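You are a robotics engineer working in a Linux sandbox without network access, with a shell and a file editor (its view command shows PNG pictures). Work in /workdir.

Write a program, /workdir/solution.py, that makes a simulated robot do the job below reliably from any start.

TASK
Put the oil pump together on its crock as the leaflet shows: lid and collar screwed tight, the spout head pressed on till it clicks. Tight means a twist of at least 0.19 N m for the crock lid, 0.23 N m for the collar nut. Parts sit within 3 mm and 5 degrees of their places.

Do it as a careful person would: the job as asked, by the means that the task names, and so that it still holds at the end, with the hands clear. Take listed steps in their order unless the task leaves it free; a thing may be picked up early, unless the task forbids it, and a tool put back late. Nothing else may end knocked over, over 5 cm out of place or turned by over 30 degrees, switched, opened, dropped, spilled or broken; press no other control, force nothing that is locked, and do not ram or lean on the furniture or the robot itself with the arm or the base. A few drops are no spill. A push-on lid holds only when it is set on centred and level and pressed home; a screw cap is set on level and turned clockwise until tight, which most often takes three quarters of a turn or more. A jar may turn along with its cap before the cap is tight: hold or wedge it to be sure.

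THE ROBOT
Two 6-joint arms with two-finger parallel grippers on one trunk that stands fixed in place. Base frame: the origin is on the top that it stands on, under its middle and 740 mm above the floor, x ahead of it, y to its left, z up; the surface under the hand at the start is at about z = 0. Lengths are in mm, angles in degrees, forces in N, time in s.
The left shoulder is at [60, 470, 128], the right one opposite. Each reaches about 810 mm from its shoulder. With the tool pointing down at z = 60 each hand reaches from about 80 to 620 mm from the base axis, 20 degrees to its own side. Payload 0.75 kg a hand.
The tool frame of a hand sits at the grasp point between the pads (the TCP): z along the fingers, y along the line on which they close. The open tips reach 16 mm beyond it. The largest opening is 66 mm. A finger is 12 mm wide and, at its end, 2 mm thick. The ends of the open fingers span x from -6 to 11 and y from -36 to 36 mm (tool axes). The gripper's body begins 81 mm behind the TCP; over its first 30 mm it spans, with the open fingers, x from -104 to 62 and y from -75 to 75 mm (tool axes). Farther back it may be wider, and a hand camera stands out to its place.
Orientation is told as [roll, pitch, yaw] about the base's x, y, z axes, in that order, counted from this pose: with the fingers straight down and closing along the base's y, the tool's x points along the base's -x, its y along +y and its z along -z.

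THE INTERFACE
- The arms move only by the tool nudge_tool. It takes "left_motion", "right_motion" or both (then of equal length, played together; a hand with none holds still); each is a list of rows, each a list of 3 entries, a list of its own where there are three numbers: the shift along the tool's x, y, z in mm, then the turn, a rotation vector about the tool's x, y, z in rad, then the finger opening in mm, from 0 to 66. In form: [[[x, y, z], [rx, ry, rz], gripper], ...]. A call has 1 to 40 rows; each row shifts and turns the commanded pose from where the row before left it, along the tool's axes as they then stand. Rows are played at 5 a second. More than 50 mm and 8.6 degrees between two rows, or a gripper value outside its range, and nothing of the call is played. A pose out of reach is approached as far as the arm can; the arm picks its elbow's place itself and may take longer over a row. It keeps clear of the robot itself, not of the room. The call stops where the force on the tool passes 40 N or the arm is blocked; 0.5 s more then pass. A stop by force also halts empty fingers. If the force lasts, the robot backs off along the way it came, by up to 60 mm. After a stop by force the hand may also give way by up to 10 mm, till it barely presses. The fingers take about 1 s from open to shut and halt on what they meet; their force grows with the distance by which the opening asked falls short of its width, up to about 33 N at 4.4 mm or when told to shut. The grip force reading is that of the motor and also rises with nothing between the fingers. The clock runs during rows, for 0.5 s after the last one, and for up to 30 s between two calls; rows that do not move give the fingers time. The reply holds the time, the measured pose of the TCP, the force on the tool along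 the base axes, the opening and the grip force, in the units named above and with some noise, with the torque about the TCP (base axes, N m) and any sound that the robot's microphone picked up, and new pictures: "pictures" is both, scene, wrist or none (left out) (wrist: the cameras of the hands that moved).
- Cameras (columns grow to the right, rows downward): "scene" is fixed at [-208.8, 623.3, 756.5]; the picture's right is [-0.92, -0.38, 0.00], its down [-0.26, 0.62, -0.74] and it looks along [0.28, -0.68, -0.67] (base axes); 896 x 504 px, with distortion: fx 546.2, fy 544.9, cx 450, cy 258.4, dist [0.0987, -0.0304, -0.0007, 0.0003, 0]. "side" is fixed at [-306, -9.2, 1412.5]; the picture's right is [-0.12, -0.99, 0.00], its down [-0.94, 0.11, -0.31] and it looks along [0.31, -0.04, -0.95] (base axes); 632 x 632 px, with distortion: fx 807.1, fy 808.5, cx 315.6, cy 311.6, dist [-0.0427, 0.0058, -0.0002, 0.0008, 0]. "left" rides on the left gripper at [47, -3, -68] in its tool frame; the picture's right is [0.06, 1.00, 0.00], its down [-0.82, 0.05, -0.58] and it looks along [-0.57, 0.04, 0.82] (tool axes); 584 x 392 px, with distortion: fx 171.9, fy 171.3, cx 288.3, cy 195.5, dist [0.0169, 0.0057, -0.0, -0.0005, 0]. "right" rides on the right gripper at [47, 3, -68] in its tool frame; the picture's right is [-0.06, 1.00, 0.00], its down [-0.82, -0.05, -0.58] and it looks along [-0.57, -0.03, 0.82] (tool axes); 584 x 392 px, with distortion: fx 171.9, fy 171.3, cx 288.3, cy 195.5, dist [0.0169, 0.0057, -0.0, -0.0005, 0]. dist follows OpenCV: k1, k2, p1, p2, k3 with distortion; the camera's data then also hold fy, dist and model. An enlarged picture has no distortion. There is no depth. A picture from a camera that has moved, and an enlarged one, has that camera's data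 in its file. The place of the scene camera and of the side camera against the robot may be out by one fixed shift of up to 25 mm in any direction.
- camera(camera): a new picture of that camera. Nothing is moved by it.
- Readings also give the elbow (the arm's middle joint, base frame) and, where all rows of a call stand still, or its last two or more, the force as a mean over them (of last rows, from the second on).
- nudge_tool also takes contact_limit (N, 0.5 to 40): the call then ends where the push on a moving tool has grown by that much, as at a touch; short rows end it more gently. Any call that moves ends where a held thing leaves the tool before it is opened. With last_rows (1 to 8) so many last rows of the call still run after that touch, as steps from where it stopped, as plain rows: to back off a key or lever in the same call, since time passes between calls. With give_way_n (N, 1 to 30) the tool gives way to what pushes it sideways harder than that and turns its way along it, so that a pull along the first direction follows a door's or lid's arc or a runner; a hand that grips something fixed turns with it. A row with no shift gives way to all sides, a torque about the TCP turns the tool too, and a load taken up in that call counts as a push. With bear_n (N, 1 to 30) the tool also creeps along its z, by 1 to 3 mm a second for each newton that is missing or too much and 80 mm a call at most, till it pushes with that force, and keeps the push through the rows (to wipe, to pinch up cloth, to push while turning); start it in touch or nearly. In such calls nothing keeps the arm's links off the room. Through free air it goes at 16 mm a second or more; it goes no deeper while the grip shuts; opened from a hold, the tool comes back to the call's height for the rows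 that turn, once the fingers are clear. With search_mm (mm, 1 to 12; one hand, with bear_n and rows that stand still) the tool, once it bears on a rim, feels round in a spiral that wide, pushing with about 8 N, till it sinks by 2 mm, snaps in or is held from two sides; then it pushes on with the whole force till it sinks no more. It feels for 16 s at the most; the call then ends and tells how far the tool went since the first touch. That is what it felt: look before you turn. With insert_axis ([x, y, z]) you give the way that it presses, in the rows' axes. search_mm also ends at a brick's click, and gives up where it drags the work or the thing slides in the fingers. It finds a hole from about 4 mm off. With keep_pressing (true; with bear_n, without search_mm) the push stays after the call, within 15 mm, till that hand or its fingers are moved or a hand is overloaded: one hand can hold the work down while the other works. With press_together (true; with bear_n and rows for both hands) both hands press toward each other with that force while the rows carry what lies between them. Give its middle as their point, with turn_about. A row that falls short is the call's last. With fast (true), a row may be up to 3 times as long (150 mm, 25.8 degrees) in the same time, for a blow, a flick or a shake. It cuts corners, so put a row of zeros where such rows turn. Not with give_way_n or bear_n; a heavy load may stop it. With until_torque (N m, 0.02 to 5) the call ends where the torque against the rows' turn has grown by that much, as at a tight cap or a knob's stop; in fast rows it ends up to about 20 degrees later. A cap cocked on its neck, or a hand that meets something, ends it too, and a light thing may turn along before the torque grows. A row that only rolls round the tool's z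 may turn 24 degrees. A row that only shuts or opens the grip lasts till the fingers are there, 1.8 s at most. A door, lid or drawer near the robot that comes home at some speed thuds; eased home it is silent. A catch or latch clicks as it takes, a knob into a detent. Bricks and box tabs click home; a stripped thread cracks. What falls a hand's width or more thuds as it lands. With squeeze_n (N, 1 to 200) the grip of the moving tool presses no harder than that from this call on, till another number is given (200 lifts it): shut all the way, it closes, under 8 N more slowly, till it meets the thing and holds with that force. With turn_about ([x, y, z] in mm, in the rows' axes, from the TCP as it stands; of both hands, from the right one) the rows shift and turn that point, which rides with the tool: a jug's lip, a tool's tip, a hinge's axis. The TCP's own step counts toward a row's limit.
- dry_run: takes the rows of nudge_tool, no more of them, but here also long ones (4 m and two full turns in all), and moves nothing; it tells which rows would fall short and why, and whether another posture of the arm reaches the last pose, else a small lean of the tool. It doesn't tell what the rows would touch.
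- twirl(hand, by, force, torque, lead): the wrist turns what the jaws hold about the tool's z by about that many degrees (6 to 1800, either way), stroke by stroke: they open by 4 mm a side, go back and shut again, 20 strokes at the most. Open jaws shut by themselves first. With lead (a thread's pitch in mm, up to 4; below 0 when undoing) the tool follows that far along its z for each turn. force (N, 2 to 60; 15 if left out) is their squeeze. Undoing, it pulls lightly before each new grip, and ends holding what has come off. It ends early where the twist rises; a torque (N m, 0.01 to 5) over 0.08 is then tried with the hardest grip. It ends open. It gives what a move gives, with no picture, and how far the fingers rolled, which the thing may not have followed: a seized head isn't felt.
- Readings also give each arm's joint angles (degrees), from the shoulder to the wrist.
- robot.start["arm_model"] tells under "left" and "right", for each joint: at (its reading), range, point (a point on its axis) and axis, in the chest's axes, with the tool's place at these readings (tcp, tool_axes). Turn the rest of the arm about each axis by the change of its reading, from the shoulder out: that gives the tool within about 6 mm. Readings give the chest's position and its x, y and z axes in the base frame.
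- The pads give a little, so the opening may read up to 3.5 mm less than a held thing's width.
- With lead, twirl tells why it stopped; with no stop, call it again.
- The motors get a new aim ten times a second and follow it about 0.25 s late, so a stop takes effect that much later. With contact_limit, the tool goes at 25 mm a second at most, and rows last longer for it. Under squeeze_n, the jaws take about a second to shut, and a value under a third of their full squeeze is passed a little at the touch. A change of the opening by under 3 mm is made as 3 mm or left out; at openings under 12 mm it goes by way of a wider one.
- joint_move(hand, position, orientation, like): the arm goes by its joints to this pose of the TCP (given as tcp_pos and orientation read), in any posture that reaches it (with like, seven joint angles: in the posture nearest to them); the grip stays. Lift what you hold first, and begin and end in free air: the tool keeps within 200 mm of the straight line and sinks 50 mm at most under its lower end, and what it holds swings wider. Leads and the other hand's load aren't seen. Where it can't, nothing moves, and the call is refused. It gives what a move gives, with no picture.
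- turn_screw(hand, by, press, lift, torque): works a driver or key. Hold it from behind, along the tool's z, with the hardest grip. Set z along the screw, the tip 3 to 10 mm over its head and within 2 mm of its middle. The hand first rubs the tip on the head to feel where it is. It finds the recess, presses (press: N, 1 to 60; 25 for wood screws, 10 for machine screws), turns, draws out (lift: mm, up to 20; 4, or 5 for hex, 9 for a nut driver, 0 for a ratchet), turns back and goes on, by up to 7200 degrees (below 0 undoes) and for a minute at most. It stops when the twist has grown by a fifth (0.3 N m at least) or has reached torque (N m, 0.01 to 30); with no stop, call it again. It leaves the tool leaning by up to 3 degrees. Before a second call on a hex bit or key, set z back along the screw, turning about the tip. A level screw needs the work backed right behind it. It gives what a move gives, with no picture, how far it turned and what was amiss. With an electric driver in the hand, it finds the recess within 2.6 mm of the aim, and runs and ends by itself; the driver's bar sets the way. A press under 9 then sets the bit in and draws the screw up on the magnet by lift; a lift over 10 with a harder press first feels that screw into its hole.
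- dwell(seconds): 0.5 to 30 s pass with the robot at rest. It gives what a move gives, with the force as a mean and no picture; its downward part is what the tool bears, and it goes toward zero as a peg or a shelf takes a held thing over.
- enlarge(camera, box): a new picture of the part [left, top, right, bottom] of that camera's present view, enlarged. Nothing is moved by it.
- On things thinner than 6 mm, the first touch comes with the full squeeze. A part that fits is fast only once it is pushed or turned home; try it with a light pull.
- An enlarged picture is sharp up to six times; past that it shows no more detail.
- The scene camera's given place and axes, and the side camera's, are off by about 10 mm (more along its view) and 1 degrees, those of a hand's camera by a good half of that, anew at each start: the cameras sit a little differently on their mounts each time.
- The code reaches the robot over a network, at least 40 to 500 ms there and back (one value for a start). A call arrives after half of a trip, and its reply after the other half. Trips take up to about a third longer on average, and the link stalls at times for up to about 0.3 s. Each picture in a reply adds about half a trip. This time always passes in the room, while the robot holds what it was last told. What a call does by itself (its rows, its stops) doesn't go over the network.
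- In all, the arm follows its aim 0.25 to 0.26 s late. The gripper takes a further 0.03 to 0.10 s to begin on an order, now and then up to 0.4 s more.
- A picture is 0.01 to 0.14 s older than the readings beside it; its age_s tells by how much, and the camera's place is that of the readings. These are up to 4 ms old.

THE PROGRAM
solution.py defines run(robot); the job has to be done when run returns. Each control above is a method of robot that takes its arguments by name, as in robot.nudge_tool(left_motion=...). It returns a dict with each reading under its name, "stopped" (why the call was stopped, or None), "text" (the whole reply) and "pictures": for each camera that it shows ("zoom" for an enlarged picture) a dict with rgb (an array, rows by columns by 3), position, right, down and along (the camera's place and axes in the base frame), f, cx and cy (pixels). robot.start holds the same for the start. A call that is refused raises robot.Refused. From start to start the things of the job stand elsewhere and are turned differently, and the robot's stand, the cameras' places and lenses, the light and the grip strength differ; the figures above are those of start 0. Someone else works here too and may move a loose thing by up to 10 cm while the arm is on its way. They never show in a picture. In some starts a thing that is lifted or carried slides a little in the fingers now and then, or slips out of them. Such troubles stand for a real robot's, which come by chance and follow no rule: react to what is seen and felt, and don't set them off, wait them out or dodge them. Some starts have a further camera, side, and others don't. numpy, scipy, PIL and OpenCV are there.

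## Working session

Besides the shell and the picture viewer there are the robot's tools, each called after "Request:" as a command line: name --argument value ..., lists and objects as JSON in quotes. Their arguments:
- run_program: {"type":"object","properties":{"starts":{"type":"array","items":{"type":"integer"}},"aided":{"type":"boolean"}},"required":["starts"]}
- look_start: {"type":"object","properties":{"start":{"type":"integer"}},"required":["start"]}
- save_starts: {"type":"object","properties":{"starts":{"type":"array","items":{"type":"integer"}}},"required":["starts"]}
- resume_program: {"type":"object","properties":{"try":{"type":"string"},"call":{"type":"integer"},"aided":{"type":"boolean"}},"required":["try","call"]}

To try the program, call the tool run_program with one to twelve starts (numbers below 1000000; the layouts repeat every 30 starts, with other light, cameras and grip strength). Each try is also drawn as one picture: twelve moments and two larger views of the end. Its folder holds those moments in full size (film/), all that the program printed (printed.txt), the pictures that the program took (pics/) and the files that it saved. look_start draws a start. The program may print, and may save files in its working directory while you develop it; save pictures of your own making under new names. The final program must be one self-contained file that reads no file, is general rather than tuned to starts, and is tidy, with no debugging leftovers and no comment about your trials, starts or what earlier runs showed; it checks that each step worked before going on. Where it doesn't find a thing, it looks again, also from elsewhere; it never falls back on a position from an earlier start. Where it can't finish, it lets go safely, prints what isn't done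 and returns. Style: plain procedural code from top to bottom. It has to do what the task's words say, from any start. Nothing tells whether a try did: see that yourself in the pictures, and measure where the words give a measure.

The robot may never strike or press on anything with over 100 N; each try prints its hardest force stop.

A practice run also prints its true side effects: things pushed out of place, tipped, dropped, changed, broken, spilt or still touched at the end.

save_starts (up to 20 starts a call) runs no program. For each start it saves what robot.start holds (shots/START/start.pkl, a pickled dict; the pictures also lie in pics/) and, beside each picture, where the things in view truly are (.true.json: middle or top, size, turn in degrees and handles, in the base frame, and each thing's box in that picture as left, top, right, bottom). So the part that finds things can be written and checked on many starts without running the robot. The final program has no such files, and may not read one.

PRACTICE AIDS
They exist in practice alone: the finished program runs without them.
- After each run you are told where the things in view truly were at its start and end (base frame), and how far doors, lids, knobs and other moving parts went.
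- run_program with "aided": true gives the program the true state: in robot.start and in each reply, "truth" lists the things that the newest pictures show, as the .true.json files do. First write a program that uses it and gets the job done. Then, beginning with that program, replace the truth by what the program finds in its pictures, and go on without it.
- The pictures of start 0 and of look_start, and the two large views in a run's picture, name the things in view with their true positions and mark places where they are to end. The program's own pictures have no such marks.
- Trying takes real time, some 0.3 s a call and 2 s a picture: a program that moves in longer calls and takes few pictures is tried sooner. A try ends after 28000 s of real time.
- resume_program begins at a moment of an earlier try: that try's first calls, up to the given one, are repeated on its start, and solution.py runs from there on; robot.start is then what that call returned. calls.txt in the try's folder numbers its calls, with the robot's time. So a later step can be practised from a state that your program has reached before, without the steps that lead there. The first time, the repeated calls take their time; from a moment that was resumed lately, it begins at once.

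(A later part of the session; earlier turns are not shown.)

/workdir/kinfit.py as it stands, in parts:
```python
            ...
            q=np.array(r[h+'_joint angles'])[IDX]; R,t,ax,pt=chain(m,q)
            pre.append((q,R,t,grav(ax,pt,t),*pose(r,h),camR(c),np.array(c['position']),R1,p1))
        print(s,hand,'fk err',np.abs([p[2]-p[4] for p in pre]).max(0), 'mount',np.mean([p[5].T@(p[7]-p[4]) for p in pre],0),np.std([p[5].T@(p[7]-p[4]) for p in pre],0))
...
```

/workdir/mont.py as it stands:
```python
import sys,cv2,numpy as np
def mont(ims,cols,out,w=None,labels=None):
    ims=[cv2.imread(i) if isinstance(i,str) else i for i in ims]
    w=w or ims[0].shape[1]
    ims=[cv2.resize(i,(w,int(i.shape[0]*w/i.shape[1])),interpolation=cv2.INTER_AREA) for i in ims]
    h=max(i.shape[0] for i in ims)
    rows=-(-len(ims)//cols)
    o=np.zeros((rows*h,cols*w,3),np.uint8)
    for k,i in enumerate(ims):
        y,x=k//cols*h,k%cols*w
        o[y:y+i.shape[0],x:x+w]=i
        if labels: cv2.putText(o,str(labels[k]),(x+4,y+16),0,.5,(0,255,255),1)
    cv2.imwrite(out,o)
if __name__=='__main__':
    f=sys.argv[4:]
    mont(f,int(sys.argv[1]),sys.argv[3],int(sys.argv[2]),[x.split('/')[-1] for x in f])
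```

Request:
run_program --starts '[1,6,15,17]' --aided true

```text
start 1: the program ran to its end; ended at 123 s after 89 calls; force stops 0; side effects: none; picture: runs/005_start1/film.png
truly, at the start (base frame, mm): pump barrel middle [170.0, -296.0, 68.0], turned -62.0 degrees; valve ball middle [283.0, -202.0, 17.0], turned 152.0 degrees; pump spring middle [157.0, -171.0, 34.0], turned 83.0 degrees; piston rod middle [117.0, -290.0, 56.0], turned -90.0 degrees; crock lid middle [227.0, 220.0, 31.0], turned -90.0 degrees; collar nut middle [131.0, 85.0, 11.0], turned -100.0 degrees; spout head middle [6.0, 307.0, 17.0], turned -67.0 degrees; oil pump leaflet middle [435.0, -29.0, 133.0], turned -97.0 degrees; stoneware crock middle [187.0, -20.0, 54.0], turned -90.0 degrees; blue drying board middle [167.0, 220.0, 4.0], turned -90.0 degrees; green drying board middle [167.0, -250.0, 15.0], turned -90.0 degrees
truly, at the end (base frame, mm): pump barrel middle [170.0, -296.0, 68.0], turned -62.0 degrees; valve ball middle [283.0, -202.0, 17.0], turned 152.0 degrees; pump spring middle [157.0, -171.0, 34.0], turned 83.0 degrees; piston rod middle [117.0, -290.0, 56.0], turned -90.0 degrees; crock lid middle [227.0, 220.0, 31.0], turned -90.0 degrees; collar nut middle [131.0, 85.0, 11.0], turned -100.0 degrees; spout head middle [6.0, 307.0, 17.0], turned -67.0 degrees; green drying board middle [167.0, -250.0, 15.0], turned -90.0 degrees; blue drying board middle [167.0, 220.0, 4.0], turned -90.0 degrees; stoneware crock middle [187.0, -20.0, 54.0], turned -90.0 degrees; napkin middle [362.0, -571.0, 16.0], its own corners [[402.0, -603.0, 1.0], [350.0, -662.0, 16.0], [258.0, -541.0, 1.0], [460.0, -445.0, 1.0]], 34% lying open; oil pump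 leaflet middle [435.0, -29.0, 133.0], turned -97.0 degrees

start 6: the program ran to its end; ended at 134 s after 89 calls; force stops 0; side effects: none; picture: runs/005_start6/film.png
truly, at the start (base frame, mm): pump barrel middle [-23.0, -339.0, 15.0], turned -84.0 degrees; valve ball middle [136.0, -155.0, 9.0], turned -104.0 degrees; pump spring middle [63.0, -150.0, 11.0], turned 7.0 degrees; piston rod middle [115.0, -307.0, 56.0], turned -84.0 degrees; crock lid middle [175.0, 123.0, 30.0], turned 108.0 degrees; collar nut middle [82.0, 238.0, 19.0], turned -81.0 degrees; spout head middle [228.0, 364.0, 17.0], turned 72.0 degrees; oil pump leaflet middle [436.0, -57.0, 133.0], turned -89.0 degrees; stoneware crock middle [187.0, -20.0, 54.0], turned -90.0 degrees; green drying board middle [160.0, -262.0, 15.0], turned -84.0 degrees; blue drying board middle [125.0, 227.0, 4.0], turned -86.0 degrees
truly, at the end (base frame, mm): pump barrel middle [-23.0, -339.0, 15.0], turned -84.0 degrees; valve ball middle [136.0, -155.0, 9.0], turned -104.0 degrees; pump spring middle [63.0, -150.0, 11.0], turned 7.0 degrees; piston rod middle [115.0, -307.0, 56.0], turned -84.0 degrees; crock lid middle [175.0, 123.0, 30.0], turned 108.0 degrees; collar nut middle [82.0, 238.0, 19.0], turned -81.0 degrees; spout head middle [228.0, 364.0, 17.0], turned 72.0 degrees; green drying board middle [160.0, -262.0, 15.0], turned -84.0 degrees; blue drying board middle [125.0, 227.0, 4.0], turned -86.0 degrees; stoneware crock middle [187.0, -20.0, 54.0], turned -90.0 degrees; oil pump leaflet middle [436.0, -57.0, 133.0], turned -89.0 degrees; napkin middle [362.0, -571.0, 16.0], its own corners [[402.0, -603.0, 1.0], [350.0, -662.0, 16.0], [258.0, -541.0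, 1.0], [460.0, -445.0, 1.0]], 34% lying open

start 15: the program ran to its end; ended at 129 s after 89 calls; force stops 0; side effects: none; picture: runs/005_start15/film.png
truly, at the start (base frame, mm): pump barrel middle [270.0, -368.0, 60.0], turned -165.0 degrees; valve ball middle [74.0, -178.0, 17.0], turned -29.0 degrees; pump spring middle [232.0, -205.0, 34.0], turned -90.0 degrees; piston rod middle [117.0, -290.0, 56.0], turned -90.0 degrees; crock lid middle [213.0, 167.0, 31.0], turned 19.0 degrees; collar nut middle [32.0, 178.0, 17.0], turned -153.0 degrees; spout head middle [2.0, 305.0, 15.0], turned -131.0 degrees; oil pump leaflet middle [439.0, -17.0, 133.0], turned -95.0 degrees; stoneware crock middle [187.0, -20.0, 54.0], turned -90.0 degrees; green drying board middle [167.0, -250.0, 15.0], turned -90.0 degrees; blue drying board middle [169.0, 221.0, 4.0], turned -86.0 degrees
truly, at the end (base frame, mm): pump barrel middle [270.0, -368.0, 60.0], turned -165.0 degrees; valve ball middle [74.0, -178.0, 17.0], turned -29.0 degrees; pump spring middle [232.0, -205.0, 34.0], turned -90.0 degrees; piston rod middle [117.0, -290.0, 56.0], turned -90.0 degrees; crock lid middle [213.0, 167.0, 31.0], turned 19.0 degrees; collar nut middle [32.0, 178.0, 17.0], turned -153.0 degrees; spout head middle [2.0, 305.0, 15.0], turned -131.0 degrees; green drying board middle [167.0, -250.0, 15.0], turned -90.0 degrees; blue drying board middle [169.0, 221.0, 4.0], turned -86.0 degrees; stoneware crock middle [187.0, -20.0, 54.0], turned -90.0 degrees; napkin middle [362.0, -571.0, 16.0], its own corners [[403.0, -603.0, 1.0], [351.0, -662.0, 16.0], [258.0, -541.0, 1.0], [460.0, -445.0, 1.0]], 34% lying open; oil pump leaflet middle [439.0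, -17.0, 133.0], turned -95.0 degrees

start 17: the program ran to its end; ended at 165 s after 89 calls; force stops 0; side effects: none; picture: runs/005_start17/film.png
truly, at the start (base frame, mm): pump barrel middle [261.0, -430.0, 18.0], turned -1.0 degrees; valve ball middle [60.0, -173.0, 17.0], turned 156.0 degrees; pump spring middle [309.0, -131.0, 11.0], turned 151.0 degrees; piston rod middle [117.0, -290.0, 56.0], turned -90.0 degrees; crock lid middle [254.0, 156.0, 31.0], turned -171.0 degrees; collar nut middle [138.0, 148.0, 19.0], turned 59.0 degrees; spout head middle [224.0, 298.0, 25.0], turned -161.0 degrees; oil pump leaflet middle [434.0, -16.0, 133.0], turned -91.0 degrees; stoneware crock middle [187.0, -20.0, 54.0], turned -90.0 degrees; blue drying board middle [167.0, 220.0, 4.0], turned -90.0 degrees; green drying board middle [167.0, -250.0, 15.0], turned -90.0 degrees
truly, at the end (base frame, mm): pump barrel middle [261.0, -430.0, 18.0], turned -1.0 degrees; valve ball middle [60.0, -173.0, 17.0], turned 156.0 degrees; pump spring middle [309.0, -131.0, 11.0], turned 151.0 degrees; piston rod middle [117.0, -290.0, 56.0], turned -90.0 degrees; crock lid middle [254.0, 156.0, 31.0], turned -171.0 degrees; collar nut middle [138.0, 148.0, 19.0], turned 59.0 degrees; spout head middle [224.0, 298.0, 25.0], turned -161.0 degrees; green drying board middle [167.0, -250.0, 15.0], turned -90.0 degrees; blue drying board middle [167.0, 220.0, 4.0], turned -90.0 degrees; stoneware crock middle [187.0, -20.0, 54.0], turned -90.0 degrees; napkin middle [362.0, -571.0, 16.0], its own corners [[403.0, -603.0, 1.0], [351.0, -662.0, 16.0], [257.0, -541.0, 1.0], [460.0, -445.0, 1.0]], 34% lying open; oil pump leaflet middle [434.0, -16.0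, 133.0], turned -91.0 degrees
```

```bash
cd /workdir; cat > t.py <<'E'
from dev import *
from mont import mont
log=pickle.load(open('runs/005_start6/log.pkl','rb'))
Z=[(t,r['pictures']['zoom']['rgb'][...,::-1].copy()) for t,r in log if 'zoom' in (r.get('pictures') or {})]
print([t for t,z in Z], log[3][1].keys())
mont([z for t,z in Z if t.startswith('zoom')],4,'v/a.png',480)
mont([z for t,z in Z if t.startswith('part')],4,'v/b.png',480)
E
python3 t.py
```

```text
['zoom_left', 'zoom_right', 'zoom_left', 'zoom_right', 'zoom_left', 'zoom_right', 'zoom_left', 'zoom_right', 'zoom_left', 'zoom_right', 'zoom_left', 'zoom_right', 'zoom_left', 'zoom_right', 'zoom_left', 'zoom_left', 'zoom_left', 'zoom_left', 'zoom_left', 'part_crock lid', 'part_crock lid', 'part_collar nut', 'part_collar nut', 'part_spout head', 'part_spout head', 'zoom_right', 'zoom_right', 'zoom_right', 'zoom_right', 'zoom_right', 'part_pump barrel', 'part_pump barrel', 'part_valve ball', 'part_valve ball', 'part_pump spring', 'part_pump spring', 'part_piston rod', 'part_piston rod'] dict_keys(['stopped', 'text', '1.74 times; it has an f, cx and cy of its own', 'truth', 'pictures'])
```

View /workdir/v/a.png

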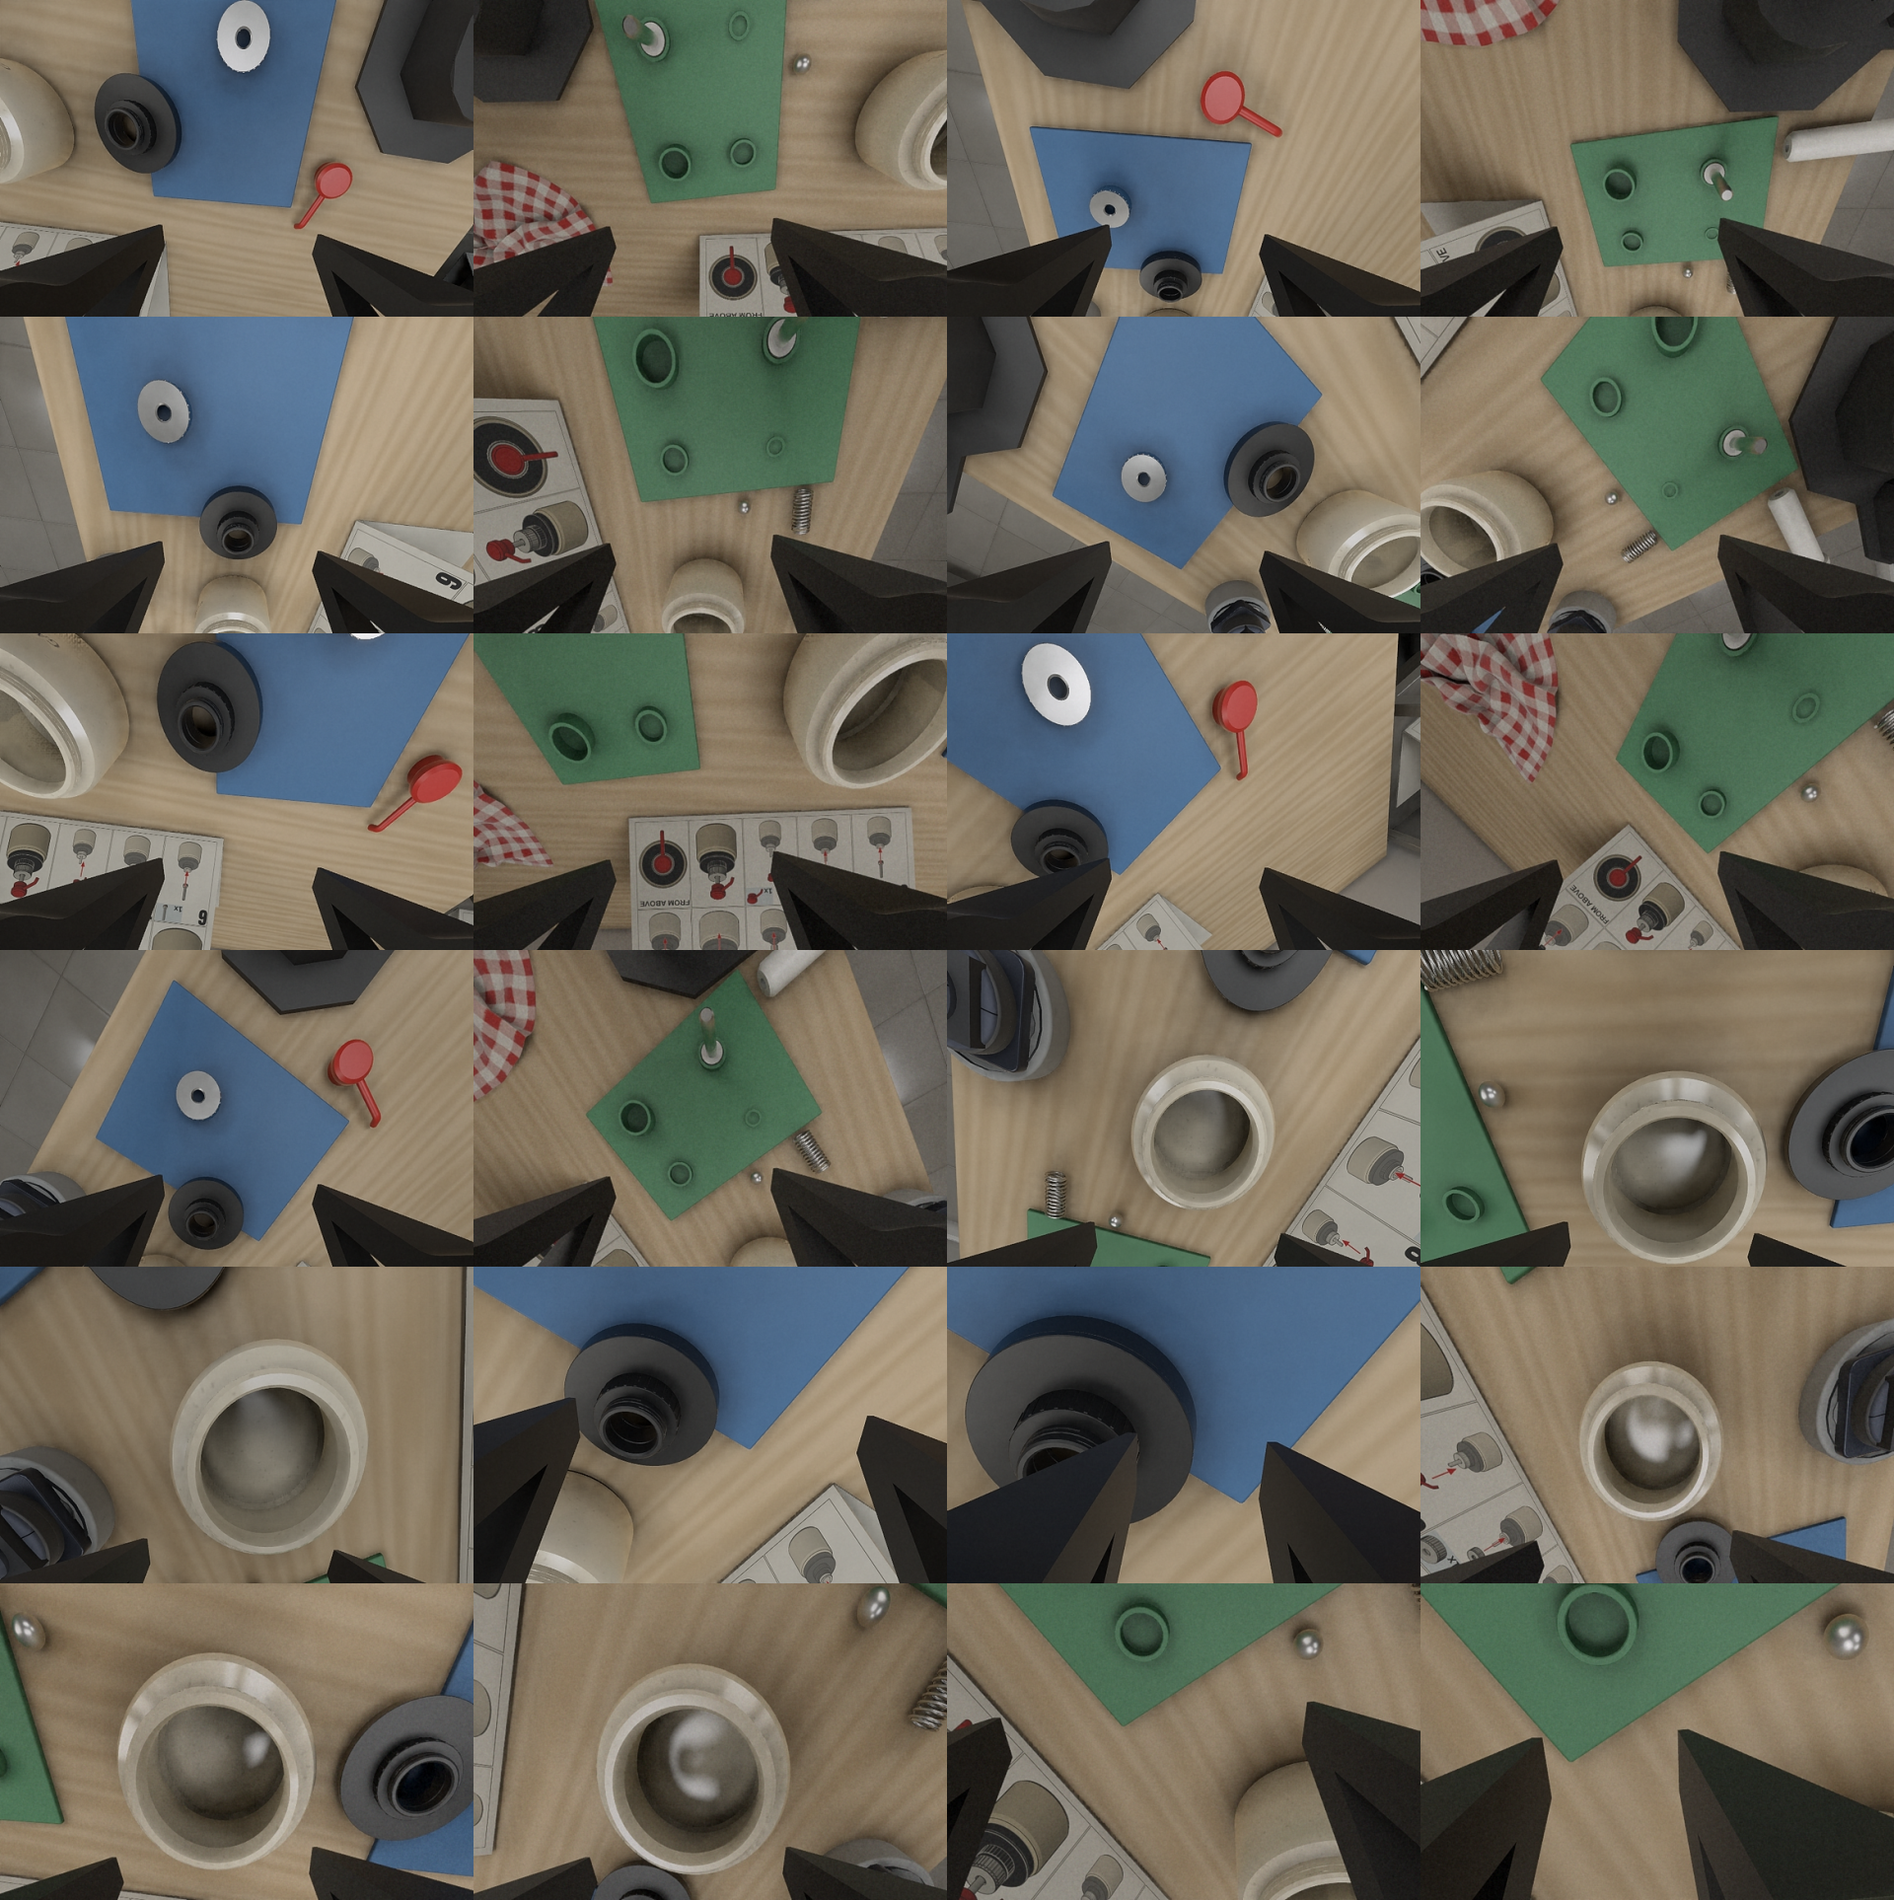

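View /workdir/v/b.png

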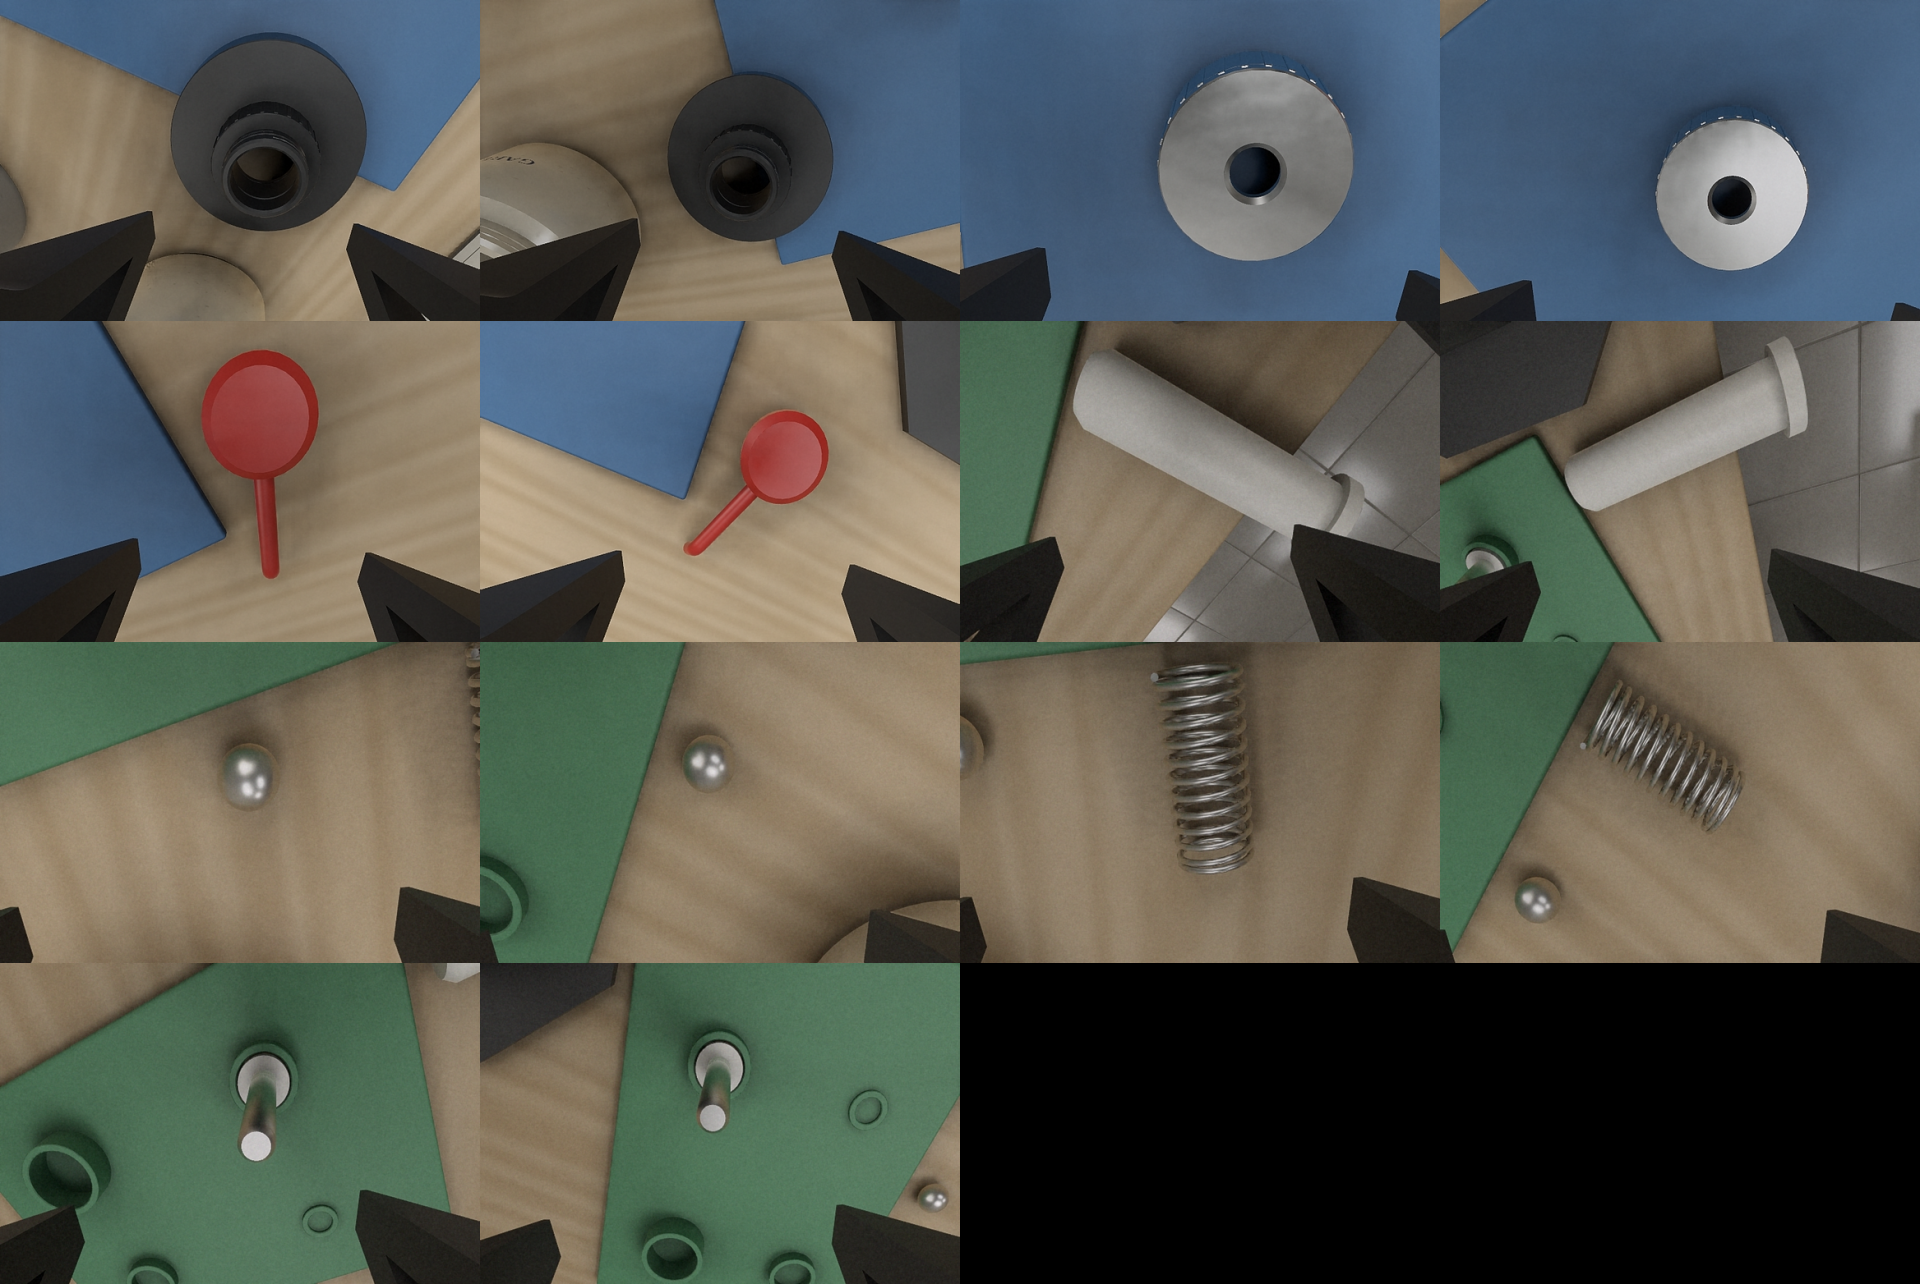

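```bash
mkdir -p /workdir/src; cd /workdir; cat > src/a_geo.py <<'E'
import cv2
import numpy as np
from scipy.spatial.transform import Rotation

UP = np.array([0.0, 0.0, 1.0])
SIDE = {"left": 1, "right": -1}
OTHER = {"left": "right", "right": "left"}


# ---------------------------------------------------------------- geometry

def unit(v):
    return np.asarray(v, float) / (np.linalg.norm(v, axis=-1, keepdims=True) + 1e-12)


def angle(a, b):
    return np.degrees(np.arccos(np.clip(unit(a) @ unit(b), -1, 1)))


def heading(degrees):
    return np.array([np.cos(np.radians(degrees)), np.sin(np.radians(degrees)), 0.0])


def bearing(v):
    return np.degrees(np.arctan2(v[1], v[0]))


def wrap(degrees):
    return (degrees + 180) % 360 - 180


def frame(position=(0, 0, 0), rotation=None):
    pose = np.eye(4)
    pose[:3, 3] = position
    if rotation is not None:
        pose[:3, :3] = rotation
    return pose


def turn(vector):
    """The rotation matrix of a rotation vector in degrees."""
    return cv2.Rodrigues(np.radians(np.asarray(vector, float)))[0]


def turn_of(rotation):
    return np.degrees(Rotation.from_matrix(rotation).as_rotvec())


def turn_onto(a, b):
    """The shortest rotation that takes direction a to direction b."""
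    return turn(unit(np.cross(a, b)) * angle(a, b))


def step(six):
    """A pose from a rotation vector and a shift."""
    return frame(six[3:6], turn(six[:3]))


def step_of(pose):
    return np.r_[turn_of(pose[:3, :3]), pose[:3, 3]]


def inverse(pose):
    return frame(-pose[:3, :3].T @ pose[:3, 3], pose[:3, :3].T)


def carry(pose, points):
    return np.asarray(points, float) @ pose[:3, :3].T + pose[:3, 3]


def shifted(pose, shift):
    return frame(shift) @ pose


def pointing(z, x):
    """Axes with the given z, and with x as near to the given one as can be."""
    z = unit(z)
    y = unit(np.cross(z, x))
    return np.c_[np.cross(y, z), y, z]


def tool_down(position, yaw, lean=0.0):
    """A tool pose with the fingers down, turned by yaw; lean tips them toward the camera's side."""
    return frame(position, turn([0, 0, yaw]) @ turn([0, 180 + lean, 0]))


# ---------------------------------------------------------------- arm kinematics

def make_arm(start, hand):
    """The state of one arm: its geometry, its calibration and what it was last told."""
    model = start["arm_model"][hand]
    points = np.array(model["point"], float)
    upper, fore = points[3] - points[1], points[5] - points[3]
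    picture = start["pictures"][hand]
    arm = {"name": hand, "side": SIDE[hand], "grip": 66.0, "load": None,
           "shoulder": points[1] + start["chest position"],
           "links": np.linalg.norm([upper, fore, model["tcp"] - points[5]], axis=1),
           "crook": angle(upper, UP) * np.sign(upper[:2] @ fore[:2]) - model["at"][1],
           "limits": np.array(model["range"], float)[[0, 1, 3, 4, 5, 6]],
           "offsets": np.zeros(6), "mount_error": np.zeros(6), "bias": np.zeros(3)}
    note_readings(arm, start)
    camera = camera_pose(picture)
    arm["mount"] = frame([47.2, -2.85 * SIDE[hand], -68.1], arm["read"][:3, :3].T @ camera[:3, :3])
    arm["bias"] = arm["read"][:3, 3] - (camera @ inverse(arm["mount"]))[:3, 3]
    note_readings(arm, start)
    return arm


def note_readings(arm, reply):
    hand = arm["name"]
    rotation = Rotation.from_euler("xyz", reply[hand + "_orientation"], degrees=True).as_matrix()
    arm["read"] = frame(reply[hand + "_tcp_pos"] - arm["bias"], rotation @ turn([0, 180, 0]))
    arm["joints"] = joints_for(arm, arm["read"], np.array(reply[hand + "_joint angles"])[[0, 1, 3, 4, 5, 6]])
    arm["width"] = reply[hand + "_gripper_width"]
    arm["force"] = np.array(reply[hand + "_force"], float)


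def arm_points(arm, joints):
    """The elbow, the wrist and the tool's pose at these joint angles."""
    mirror = -arm["side"]
    upper, fore, hand = arm["links"]
    base = turn([0, 0, mirror * joints[0]])
    forearm = base @ turn([0, joints[1] + joints[2], 0])
    elbow = arm["shoulder"] + upper * (base @ turn([0, joints[1] + arm["crook"], 0]))[:, 2]
    wrist = elbow + fore * forearm[:, 2]
    tool = forearm @ turn([0, 0, mirror * joints[3]]) @ turn([0, joints[4], 0]) @ turn([0, 0, mirror * joints[5]])
    return elbow, wrist, frame(wrist + hand * tool[:, 2], tool)


def joints_for(arm, pose, near=None):
    """The joint angles for a tool pose, with the wrist bent down unless near says otherwise."""
    mirror = -arm["side"]
    upper, fore, hand = arm["links"]
    wrist = pose[:3, 3] - hand * pose[:3, 2] - arm["shoulder"]
    reach = np.linalg.norm(wrist)
    corner = np.degrees(np.arccos(np.clip([(upper ** 2 + reach ** 2 - fore ** 2) / (2 * upper * reach),
                                           (reach ** 2 - upper ** 2 - fore ** 2) / (2 * upper * fore)], -1, 1)))
    lift = angle(wrist, UP) - corner[0] - arm["crook"]
    bend = corner[1] + arm["crook"]
    rest = (turn([0, 0, bearing(wrist)]) @ turn([0, lift + bend, 0])).T @ pose[:3, :3]
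    joints = np.array([mirror * bearing(wrist), lift, bend, mirror * bearing(rest[:, 2]), angle(rest[:, 2], UP),
                       mirror * bearing([-rest[2, 0], rest[2, 1]])])
    if near is not None and abs(wrap(joints[3] - near[3])) > 90:
        joints[3:] = wrap(joints[3] + 180), -joints[4], wrap(joints[5] + 180)
    return joints


def true_tool(arm, joints=None):
    """Where the tool truly is at these readings of the joints."""
    return arm_points(arm, (arm["joints"] if joints is None else joints) + arm["offsets"])[2]
E
cat > src/b_view.py <<'E'


# ---------------------------------------------------------------- pictures

def camera_pose(picture):
    return frame(picture["position"], pointing(picture["along"], picture["right"]))


def make_view(picture, arm=None):
    """A picture with its lens and, from a hand's camera, the arm's state when it was taken."""
    view = {"log": np.log(picture["rgb"].astype(np.float32) + 15), "given": camera_pose(picture), "maps": {},
            "focal": np.array([picture["f"], picture.get("fy", picture["f"])], float),
            "centre": np.array([picture["cx"], picture["cy"]], float), "dist": picture.get("dist"),
            "arm": arm, "slack": np.zeros(6)}
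    if arm is not None:
        view["joints"] = joints_for(arm, view["given"] @ inverse(arm["mount"]), arm["joints"])
        view["width"] = arm["width"]
    return view


def camera_on_tool(arm):
    return arm["mount"] @ step(arm["mount_error"])


def eye_pose(view):
    """The calibrated pose of a view's camera."""
    if view["arm"] is None:
        return view["given"] @ step(view["slack"])
    return true_tool(view["arm"], view["joints"] + view["slack"]) @ camera_on_tool(view["arm"])


def project(view, points):
    """The pixels of points that are given in the camera's frame."""
    xy = points[..., :2] / np.maximum(points[..., 2:], 1.0)
    if view["dist"] is not None:
        k1, k2, p1, p2, k3 = view["dist"]
        x, y = xy[..., 0], xy[..., 1]
        r2 = np.minimum(x * x + y * y, 2.0 if view["arm"] is None else 5.0)
        xy = xy * (1 + r2 * (k1 + r2 * (k2 + r2 * k3)))[..., None] + np.stack(
            [2 * p1 * x * y + p2 * (r2 + 2 * x * x), p1 * (r2 + 2 * y * y) + 2 * p2 * x * y], -1)
    return xy * view["focal"] + view["centre"]


def sample(image, pixels):
    """The image at these pixels; zero outside it."""
    pixels = np.clip(pixels, -9, 9999).astype(np.float32)
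    grid = pixels.reshape(-1, pixels.shape[-2], 2)
    values = cv2.remap(image, grid[..., 0], grid[..., 1], cv2.INTER_LINEAR)
    return values.reshape(pixels.shape[:-1] + image.shape[2:])


def ramp(values, low, high):
    return np.clip((values - low) / (high - low), 0, 1).astype(np.float32)


def free_map(view):
    """1 where the picture shows the room, 0 where the hand's own fingers are."""
    free = np.ones(view["log"].shape[:2], np.uint8)
    if view["arm"] is not None:
        tool = inverse(camera_on_tool(view["arm"]))
        for sign in (-1, 1):
            corners = (FINGER + [0, view["width"] / 2, 0]) * [1, sign, 1]
            pixels = project(dict(view, dist=None), carry(tool, corners))
            cv2.fillConvexPoly(free, cv2.convexHull(np.clip(pixels, -9000, 9000).astype(np.int32)), 0)
    return cv2.erode(free, np.ones((7, 7)), borderValue=0).astype(np.float32)


def colour_map(view, kind):
    """How much each pixel looks like the given kind of surface, from 0 to 1."""
    red, green, blue = np.moveaxis(layer(view, "log", 0.8), -1, 0)
    if kind == "green":
        return ramp(green - red, -0.15, 0.3) * ramp(green - blue, -0.05, 0.1)
    if kind == "blue":
        return ramp(blue - red, -0.25, 0.45) * ramp(blue - green, -0.15, 0.05)
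    if kind == "red":
        return ramp(red - green, 0.35, 0.7)
    if kind == "finger":
        return 1 - ramp(np.maximum(np.maximum(red, green), blue), 3.9, 4.7)


def layer(view, kind, blur=0.0):
    """A map that is derived from a picture, kept for further use."""
    key = (kind, round(blur, 1))
    if key not in view["maps"]:
        if blur > 0:
            view["maps"][key] = cv2.GaussianBlur(layer(view, kind), (0, 0), key[1])
        elif kind == "log":
            return view["log"]
        else:
            view["maps"][key] = free_map(view) if kind == "free" else colour_map(view, kind)
    return view["maps"][key]


# ---------------------------------------------------------------- outlines of the things

def lathe(profile, faint=()):
    """A solid of revolution from its section (radius, height); the circles in faint show no edge."""
    profile = np.array(profile, float)
    inside = np.zeros((int(profile[:, 1].max() * 4) + 9, int(profile[:, 0].max() * 4) + 5), np.uint8)
    cv2.fillPoly(inside, [np.round((profile + [0, 1]) * 64).astype(np.int32)], 1, shift=4)
    inside = cv2.erode(inside, np.ones((3, 3), np.uint8), borderType=cv2.BORDER_REPLICATE) > 0
    return {"kind": "lathe", "profile": profile, "faint": faint, "inside": inside, "cue": "log",
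            "size": float(np.hypot(2 * profile[:, 0].max(), profile[:, 1].max()))}


def hidden_by(shape, points, eye):
    """Which points lie behind or in a solid of revolution; all in the solid's frame."""
    way = unit(eye - points)
    nearest = np.maximum(-((points - [0, 0, shape["profile"][:, 1].max() / 2]) * way).sum(1) - shape["size"] / 2, 0)
    distance = nearest[:, None] + np.r_[np.arange(0.8, 6, 0.8), np.arange(6, shape["size"], 2.0)]
    ray = points[:, None] + way[:, None] * distance[..., None]
    rows, columns = shape["inside"].shape
    row = np.clip((ray[..., 2] * 4 + 4.5).astype(int), 0, rows - 1)
    column = np.clip((np.hypot(ray[..., 0], ray[..., 1]) * 4 + 0.5).astype(int), 0, columns - 1)
    return shape["inside"][row, column].any(1)


def lathe_outline(shape, eye, gap):
    """The circles and the flanks of a solid of revolution that can be seen from the eye."""
    profile, points, tangents = shape["profile"], [], []
    for index, (radius, height) in enumerate(profile):
        if radius > 0 and index not in shape["faint"]:
            around = np.linspace(0, 2 * np.pi, max(16, int(2 * np.pi * radius / gap)), endpoint=False)
            points.append(np.c_[radius * np.cos(around), radius * np.sin(around), height + 0 * around])
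            tangents.append(np.c_[-np.sin(around), np.cos(around), 0 * around])
    for (r0, z0), (r1, z1) in zip(profile[:-1], profile[1:]):
        if z1 - z0 < 2:
            continue
        cosine = (r0 + (r1 - r0) / (z1 - z0) * (eye[2] - z0)) / (np.hypot(eye[0], eye[1]) + 1e-6)
        if abs(cosine) < 1:
            count = max(1, int((z1 - z0) / gap * np.hypot(*unit(eye - [0, 0, z0])[:2])))
            for sign in (-1, 1):
                out = heading(bearing(eye) + sign * np.degrees(np.arccos(cosine)))
                along = (r1 - r0) * out + (z1 - z0) * UP
                points.append(r0 * out + z0 * UP + np.outer((np.arange(count) + 0.5) / count, along))
                tangents.append(np.tile(unit(along), (count, 1)))
    points, tangents = np.vstack(points), np.vstack(tangents)
    seen = ~hidden_by(shape, points, eye)
    return points[seen], tangents[seen]


def board_outline(shape, eye, gap):
    """A board's outline against the table, counterclockwise; its edges are rounded."""
    points, tangents = [], []
    for index in range(4):
        out, along = heading(90 * index), heading(90 * index + 90)
        half, length = shape["half"][index % 2] - BOARD_ROUNDING, shape["half"][1 - index % 2] - 6
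        height = BOARD_ROUNDING if eye @ out > half else BOARD_TOP - BOARD_ROUNDING
        middle = half * out + height * UP
        middle = middle + BOARD_ROUNDING * unit(np.cross(along, eye - middle))
        steps = np.arange(-length, length, 2 * gap)
        points.append(middle + np.outer(steps, along))
        tangents.append(np.tile(along, (len(steps), 1)))
    return np.vstack(points), np.vstack(tangents)


def outline(shape, eye, gap):
    """Points on a thing's visible edges and the edges' directions, in the thing's frame."""
    if shape["kind"] == "board":
        return board_outline(shape, eye, gap)
    return lathe_outline(shape, eye, gap)


# ---------------------------------------------------------------- fitting outlines to pictures

def edge_profiles(view, shape, seen_at, reach, hiders=()):
    """The edge strength across a thing's outline, as far as reach (mm) to either side of it."""
    eye = inverse(seen_at)[:3, 3]
    pixel = np.linalg.norm(eye) / view["focal"][0]
    points, tangents = outline(shape, eye, max(1.0, 4 * pixel, reach / 3))
    local = carry(seen_at, points)
    pixels = project(view, local)
    keep = (local[:, 2] > 15) & (sample(layer(view, "free"), pixels) > 0.99)
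    for other, other_at in hiders:
        keep[keep] = ~hidden_by(other, carry(inverse(other_at), local[keep]), inverse(other_at)[:3, 3])
    if keep.sum() < 6:
        return None
    points, tangents, local, pixels = points[keep], tangents[keep], local[keep], pixels[keep]
    motion = np.stack([project(view, local + 0.1 * axis) - pixels for axis in seen_at[:3, :3].T], 1) * 10
    along = unit(np.einsum("nk,nkj->nj", tangents, motion))
    across = np.c_[-along[:, 1], along[:, 0]]
    pull = np.einsum("nkj,nj->nk", motion, across)
    scale = np.median(np.linalg.norm(pull, axis=1))
    spacing = max(0.5, max(reach * scale, 3.0) / 12)
    offsets = np.arange(-25, 26) * spacing
    image = layer(view, shape["cue"], 2 ** np.round(np.log2(max(spacing, 1.0))) * 0.8)
    lines = pixels[:, None] + across[:, None] * offsets[:, None]
    values = sum(sample(image, lines + shift * along[:, None]) for shift in (-1.7, 0, 1.7)) / 3
    change = values[:, 2:] - values[:, :-2]
    strength = np.linalg.norm(change, axis=2) if change.ndim == 3 else np.maximum(-0.3 * change, 0)
    strength *= sample(layer(view, "free"), lines)[:, 1:-1] > 0.99
    before, peak, after = strength[:, :-2], strength[:, 1:-1], strength[:, 2:]
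    is_peak = (peak > before) & (peak >= after) & (before > 0) & (after > 0)
    places = offsets[2:-2] + spacing * 0.5 * (before - after) / np.minimum(before - 2 * peak + after, -1e-9) * is_peak
    return {"jacobian": np.c_[np.radians(np.cross(points, pull)), pull], "places": places, "pixels": pixels,
            "worth": is_peak * peak ** 2 / (peak ** 2 + 0.035 ** 2), "spread": max(reach * scale, 1.2),
            "noise": max(0.5, 0.15 * scale, 0.2 * reach * scale), "points": points, "across": across}


def nearest_edges(edges, moved, spread):
    """For each outline point, the place and the weight of the edge that suits it best."""
    weights = edges["worth"] * np.exp(-0.5 * ((edges["places"] - moved[:, None]) / spread) ** 2)
    rows, best = np.arange(len(moved)), weights.argmax(1)
    return edges["places"][rows, best], weights[rows, best]


def fit_edges(pairs, place, deviations, reaches, values=None):
    """Finds the values with which the things' outlines lie on the pictures' edges.

    pairs lists (view, shape, hiders), and place(values) gives each shape's pose in its view's
    camera. The values are drawn toward zero by their standard deviations. Returns the values
    and, for each pair, the share of the outline that found an edge and the count of its points."""
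    deviations = np.asarray(deviations, float)
    values = np.zeros(len(deviations)) if values is None else values.copy()
    for reach in reaches:
        poses = place(values)
        back = [inverse(pose) for pose in poses]
        slopes = np.zeros((len(pairs), 6, len(values)))
        for index in range(len(values)):
            moved = np.array(back) @ np.array(place(values + 1e-3 * (np.arange(len(values)) == index)))
            slopes[:, :3, index] = np.degrees(moved[:, [2, 0, 1], [1, 2, 0]]) * 1e3
            slopes[:, 3:, index] = moved[:, :3, 3] * 1e3
        found = [edge_profiles(view, shape, pose, reach, hiders) for (view, shape, hiders), pose in zip(pairs, poses)]
        change, support = np.zeros(len(values)), np.zeros((len(pairs), 2))
        for narrowing in (1.0, 0.85, 0.7, 0.6, 0.5, 0.5):
            matrix, vector = np.diag(deviations ** -2), -values / deviations ** 2
            for index, (edges, slope) in enumerate(zip(found, slopes)):
                if edges is not None:
                    jacobian = edges["jacobian"]
                    places, weights = nearest_edges(edges, jacobian @ (slope @ change), edges["spread"] * narrowing)
                    support[index] = weights.mean(), len(weights)
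                    weighted = jacobian.T * weights / edges["noise"] ** 2
                    matrix += slope.T @ (weighted @ jacobian) @ slope
                    vector += slope.T @ (weighted @ places)
            change = np.linalg.solve(matrix, vector)
        values += change
    place(values)
    return values, support
E
cat > src/c_shapes.py <<'E'


# ---------------------------------------------------------------- the things and the gripper

BOARD_TOP, BOARD_ROUNDING = 8.0, 1.5
FINGER = np.array([[7, -0.5, 17], [7, 3, 17], [-7, -0.5, 17], [-12, -0.5, -45], [18, 60, -40], [-12, 60, -60]], float)
SHAPES = {
    "blue": {"kind": "board", "half": (130, 100), "cue": "blue"},
    "green": {"kind": "board", "half": (120, 90), "cue": "green"},
    "crock": lathe([(0,0),(54,0),(54,3),(58,6),(58,88),(54,93),(46,96),(46,106.5),(44.5,108),(40,108),(40,90),(50,80),(50,10),(0,10)], (1,2,11,12)),
}
E
cat > build.py <<'E'
import glob
open('/workdir/lib.py','w').write(''.join(open(f).read() for f in sorted(glob.glob('/workdir/src/*.py'))))
E
cat > off.py <<'E'
import build,pickle,time
from lib import *
from mont import mont
np.set_printoptions(suppress=True,linewidth=200,precision=2)
NAMES={'crock lid':'lid','collar nut':'collar','spout head':'spout','pump barrel':'barrel','valve ball':'ball','pump spring':'spring','piston rod':'rod','stoneware crock':'crock','blue drying board':'blue','green drying board':'green'}
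def load(path):
    log=pickle.load(open(path,'rb')); st=log[0][1]
    arms={h:make_arm(st,h) for h in SIDE}; views=[]; T={}
    for tag,r in log:
        for t in r.get('truth',[]): T[NAMES.get(t['name'],t['name'])]=t
        if 'left_tcp_pos' in r:
            for a in arms.values(): note_readings(a,r)
        z=(r.get('pictures') or {}).get('zoom')
        if z is not None:
            h=min(arms,key=lambda h:np.linalg.norm(arms[h]['read'][:3,3]-z['position']))
            v=make_view(z,arms[h]); v['tag']=NAMES.get(tag[5:],'zoom'); views.append(v)
    return st,arms,views,T
def show(v,items,gamma=.7,free=False,up=1):
    im=(255*(np.clip(np.exp(v['log'])-15,0,255)/255)**gamma).astype(np.uint8)[...,::-1].copy()
    if free: im[layer(v,'free')<.5,2]=160
    if up!=1: im=cv2.resize(im,None,fx=up,fy=up,interpolation=cv2.INTER_CUBIC)
    for sh,pose in items:
        A=inverse(eye_pose(v))@pose; eye=inverse(A)[:3,3]
        P=outline(sh,eye,max(.5,6/up*np.linalg.norm(eye)/v['focal'][0]))[0]
        L=carry(A,P)
        for u in (project(v,L[L[:,2]>10])+.5)*up-.5:
            if np.abs(u).max()<5000: cv2.circle(im,tuple(np.round(u*16).astype(int)),12,(255,0,255),-1,cv2.LINE_AA,4)
    return im
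def tpose(t,name):
    if name in('blue','green'): return frame(np.r_[t['centre'][:2],0],turn([0,0,t['yaw']+90]))
    return frame(np.r_[t['centre'][:2],t['foot_top_z'][0]])
E
cat > t.py <<'E'
from off import *
import sys
s=int(sys.argv[1])
st,arms,views,T=load(f'runs/005_start{s}/log.pkl')
for h,a in arms.items():
    print(h,a['links'],a['crook'],a['bias'],a['joints'],step_of(inverse(a['read'])@true_tool(a)))
V=[v for v in views if v['tag']=='zoom' and v['focal'][0]<420]
W={n:tpose(T[n],n) for n in('blue','green','crock')}
def run(names,reaches,x,slack):
    pairs=[(v,SHAPES[n],()) for v in V for n in names]
    def place(x):
        for i,a in enumerate(arms.values()): a['offsets'],a['mount_error']=x[12*i:12*i+6],x[12*i+6:12*i+12]
        P={n:W[n]@step([0,0,x[24+3*i],x[25+3*i],x[26+3*i],0]) for i,n in enumerate(W)}
        if slack:
            for i,v in enumerate(V): v['slack']=x[33+6*i:39+6*i]
        place.P=P
        E=[inverse(eye_pose(v)) for v in V]
        return [e@P[n] for e in E for n in names]
    sd=np.r_[np.tile(np.r_[.5,.7,.7,2.5,1.5,2.5,[.5]*3,[5]*3],2),[3,10,10]*3,np.tile([.1,.1,.15,.4,.4,.4],len(V)) if slack else []]
    x=np.r_[x,np.zeros(len(sd)-len(x))]
    x,sup=fit_edges(pairs,place,sd,reaches,x)
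    print(x[:12],x[12:24],x[24:33],'\n',sup[:,0][sup[:,1]>0])
    return x,place.P
t=time.time()
x,P=run(['blue','green'],[30,20,12,8,5,3,2,1],np.zeros(33),False)
x,P=run(['blue','green','crock'],[3,2,1,.7],x,False)
x,P=run(['blue','green','crock'],[2,1,.7,.5],x,True)
print(x[33:].reshape(-1,6).std(0),time.time()-t)
mont([show(v,[(SHAPES[n],P[n]) for n in P],free=True) for v in V[8:]],3,'v/a.png')
pickle.dump(x,open(f'cal{s}.pkl','wb'))
E
python3 t.py 6
```

```text
left [305.88 300.01 199.82] 11.222125790239012 [ 0.29 -0.8  -0.33] [ 49.88 -26.85 110.02   0.38  96.39  -9.98] [-0. -0. -0. -0.  0.  0.]
right [305.93 299.95 199.72] 11.221630820811804 [ 0.69 -0.2  -0.03] [ 50.83 -26.44 110.08  -0.07  96.15  -9.27] [ 0. -0. -0. -0. -0.  0.]
[ -0.24   0.1   -0.2    1.11  -1.63   3.72   0.37  -0.32  -0.38  -2.77  -0.25 -11.01] [ 1.04  0.08 -0.5  -3.74 -0.75 -1.37  0.05 -0.09 -0.19  5.9   1.58 -5.49] [-0.49  5.11 -1.9  -0.36  3.92 -2.34 -0.   -0.   -0.  ] 
 [0.66 0.77 0.72 0.75 0.72 0.78 0.73 0.75 0.65 0.78 0.61 0.76 0.74 0.76 0.74 0.22 0.77 0.3  0.24 0.59]
[  0.    -0.02  -0.35   1.03  -1.56   3.67   0.3   -0.31  -0.37  -2.78  -1.03 -10.75] [ 0.85 -0.53 -0.07 -3.66 -0.88 -1.36  0.7  -0.17 -0.26  6.65  5.03 -3.21] [-0.74  5.09 -2.61 -0.61  3.69 -3.09 -0.01  3.22 -1.44] 
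 [0.59 0.25 0.65 0.24 0.7  0.96 0.58 0.71 0.64 0.36 0.69 0.31 0.62 0.36 0.74 0.44 0.55 0.28 0.52 0.28 0.67 0.68 0.67 0.1  0.75 0.42 0.38 0.41 0.19 0.17 0.41 0.36 0.21 0.27 0.01 0.01 0.25 0.36]
[ -0.36   0.14   0.05   0.98  -2.33   3.67   0.17   0.04  -0.11  -4.22   1.   -12.5 ] [-0.26 -0.57 -0.84 -3.09 -0.29 -2.4   0.12 -0.34 -0.43  7.2  -0.34 -1.54] [-0.52  9.26 -5.58 -0.7   5.74 -4.85 -0.03  7.76 -3.04] 
 [0.62 0.41 0.78 0.49 0.73 0.84 0.76 0.7  0.67 0.42 0.78 0.43 0.7  0.42 0.77 0.51 0.59 0.33 0.65 0.28 0.71 0.79 0.7  0.44 0.77 0.8  0.53 0.43 0.22 0.74 0.39 0.38 0.16 0.43 0.   0.56 0.21 0.4 ]
[0.1  0.08 0.15 0.25 0.21 0.45] 2.339412212371826
```

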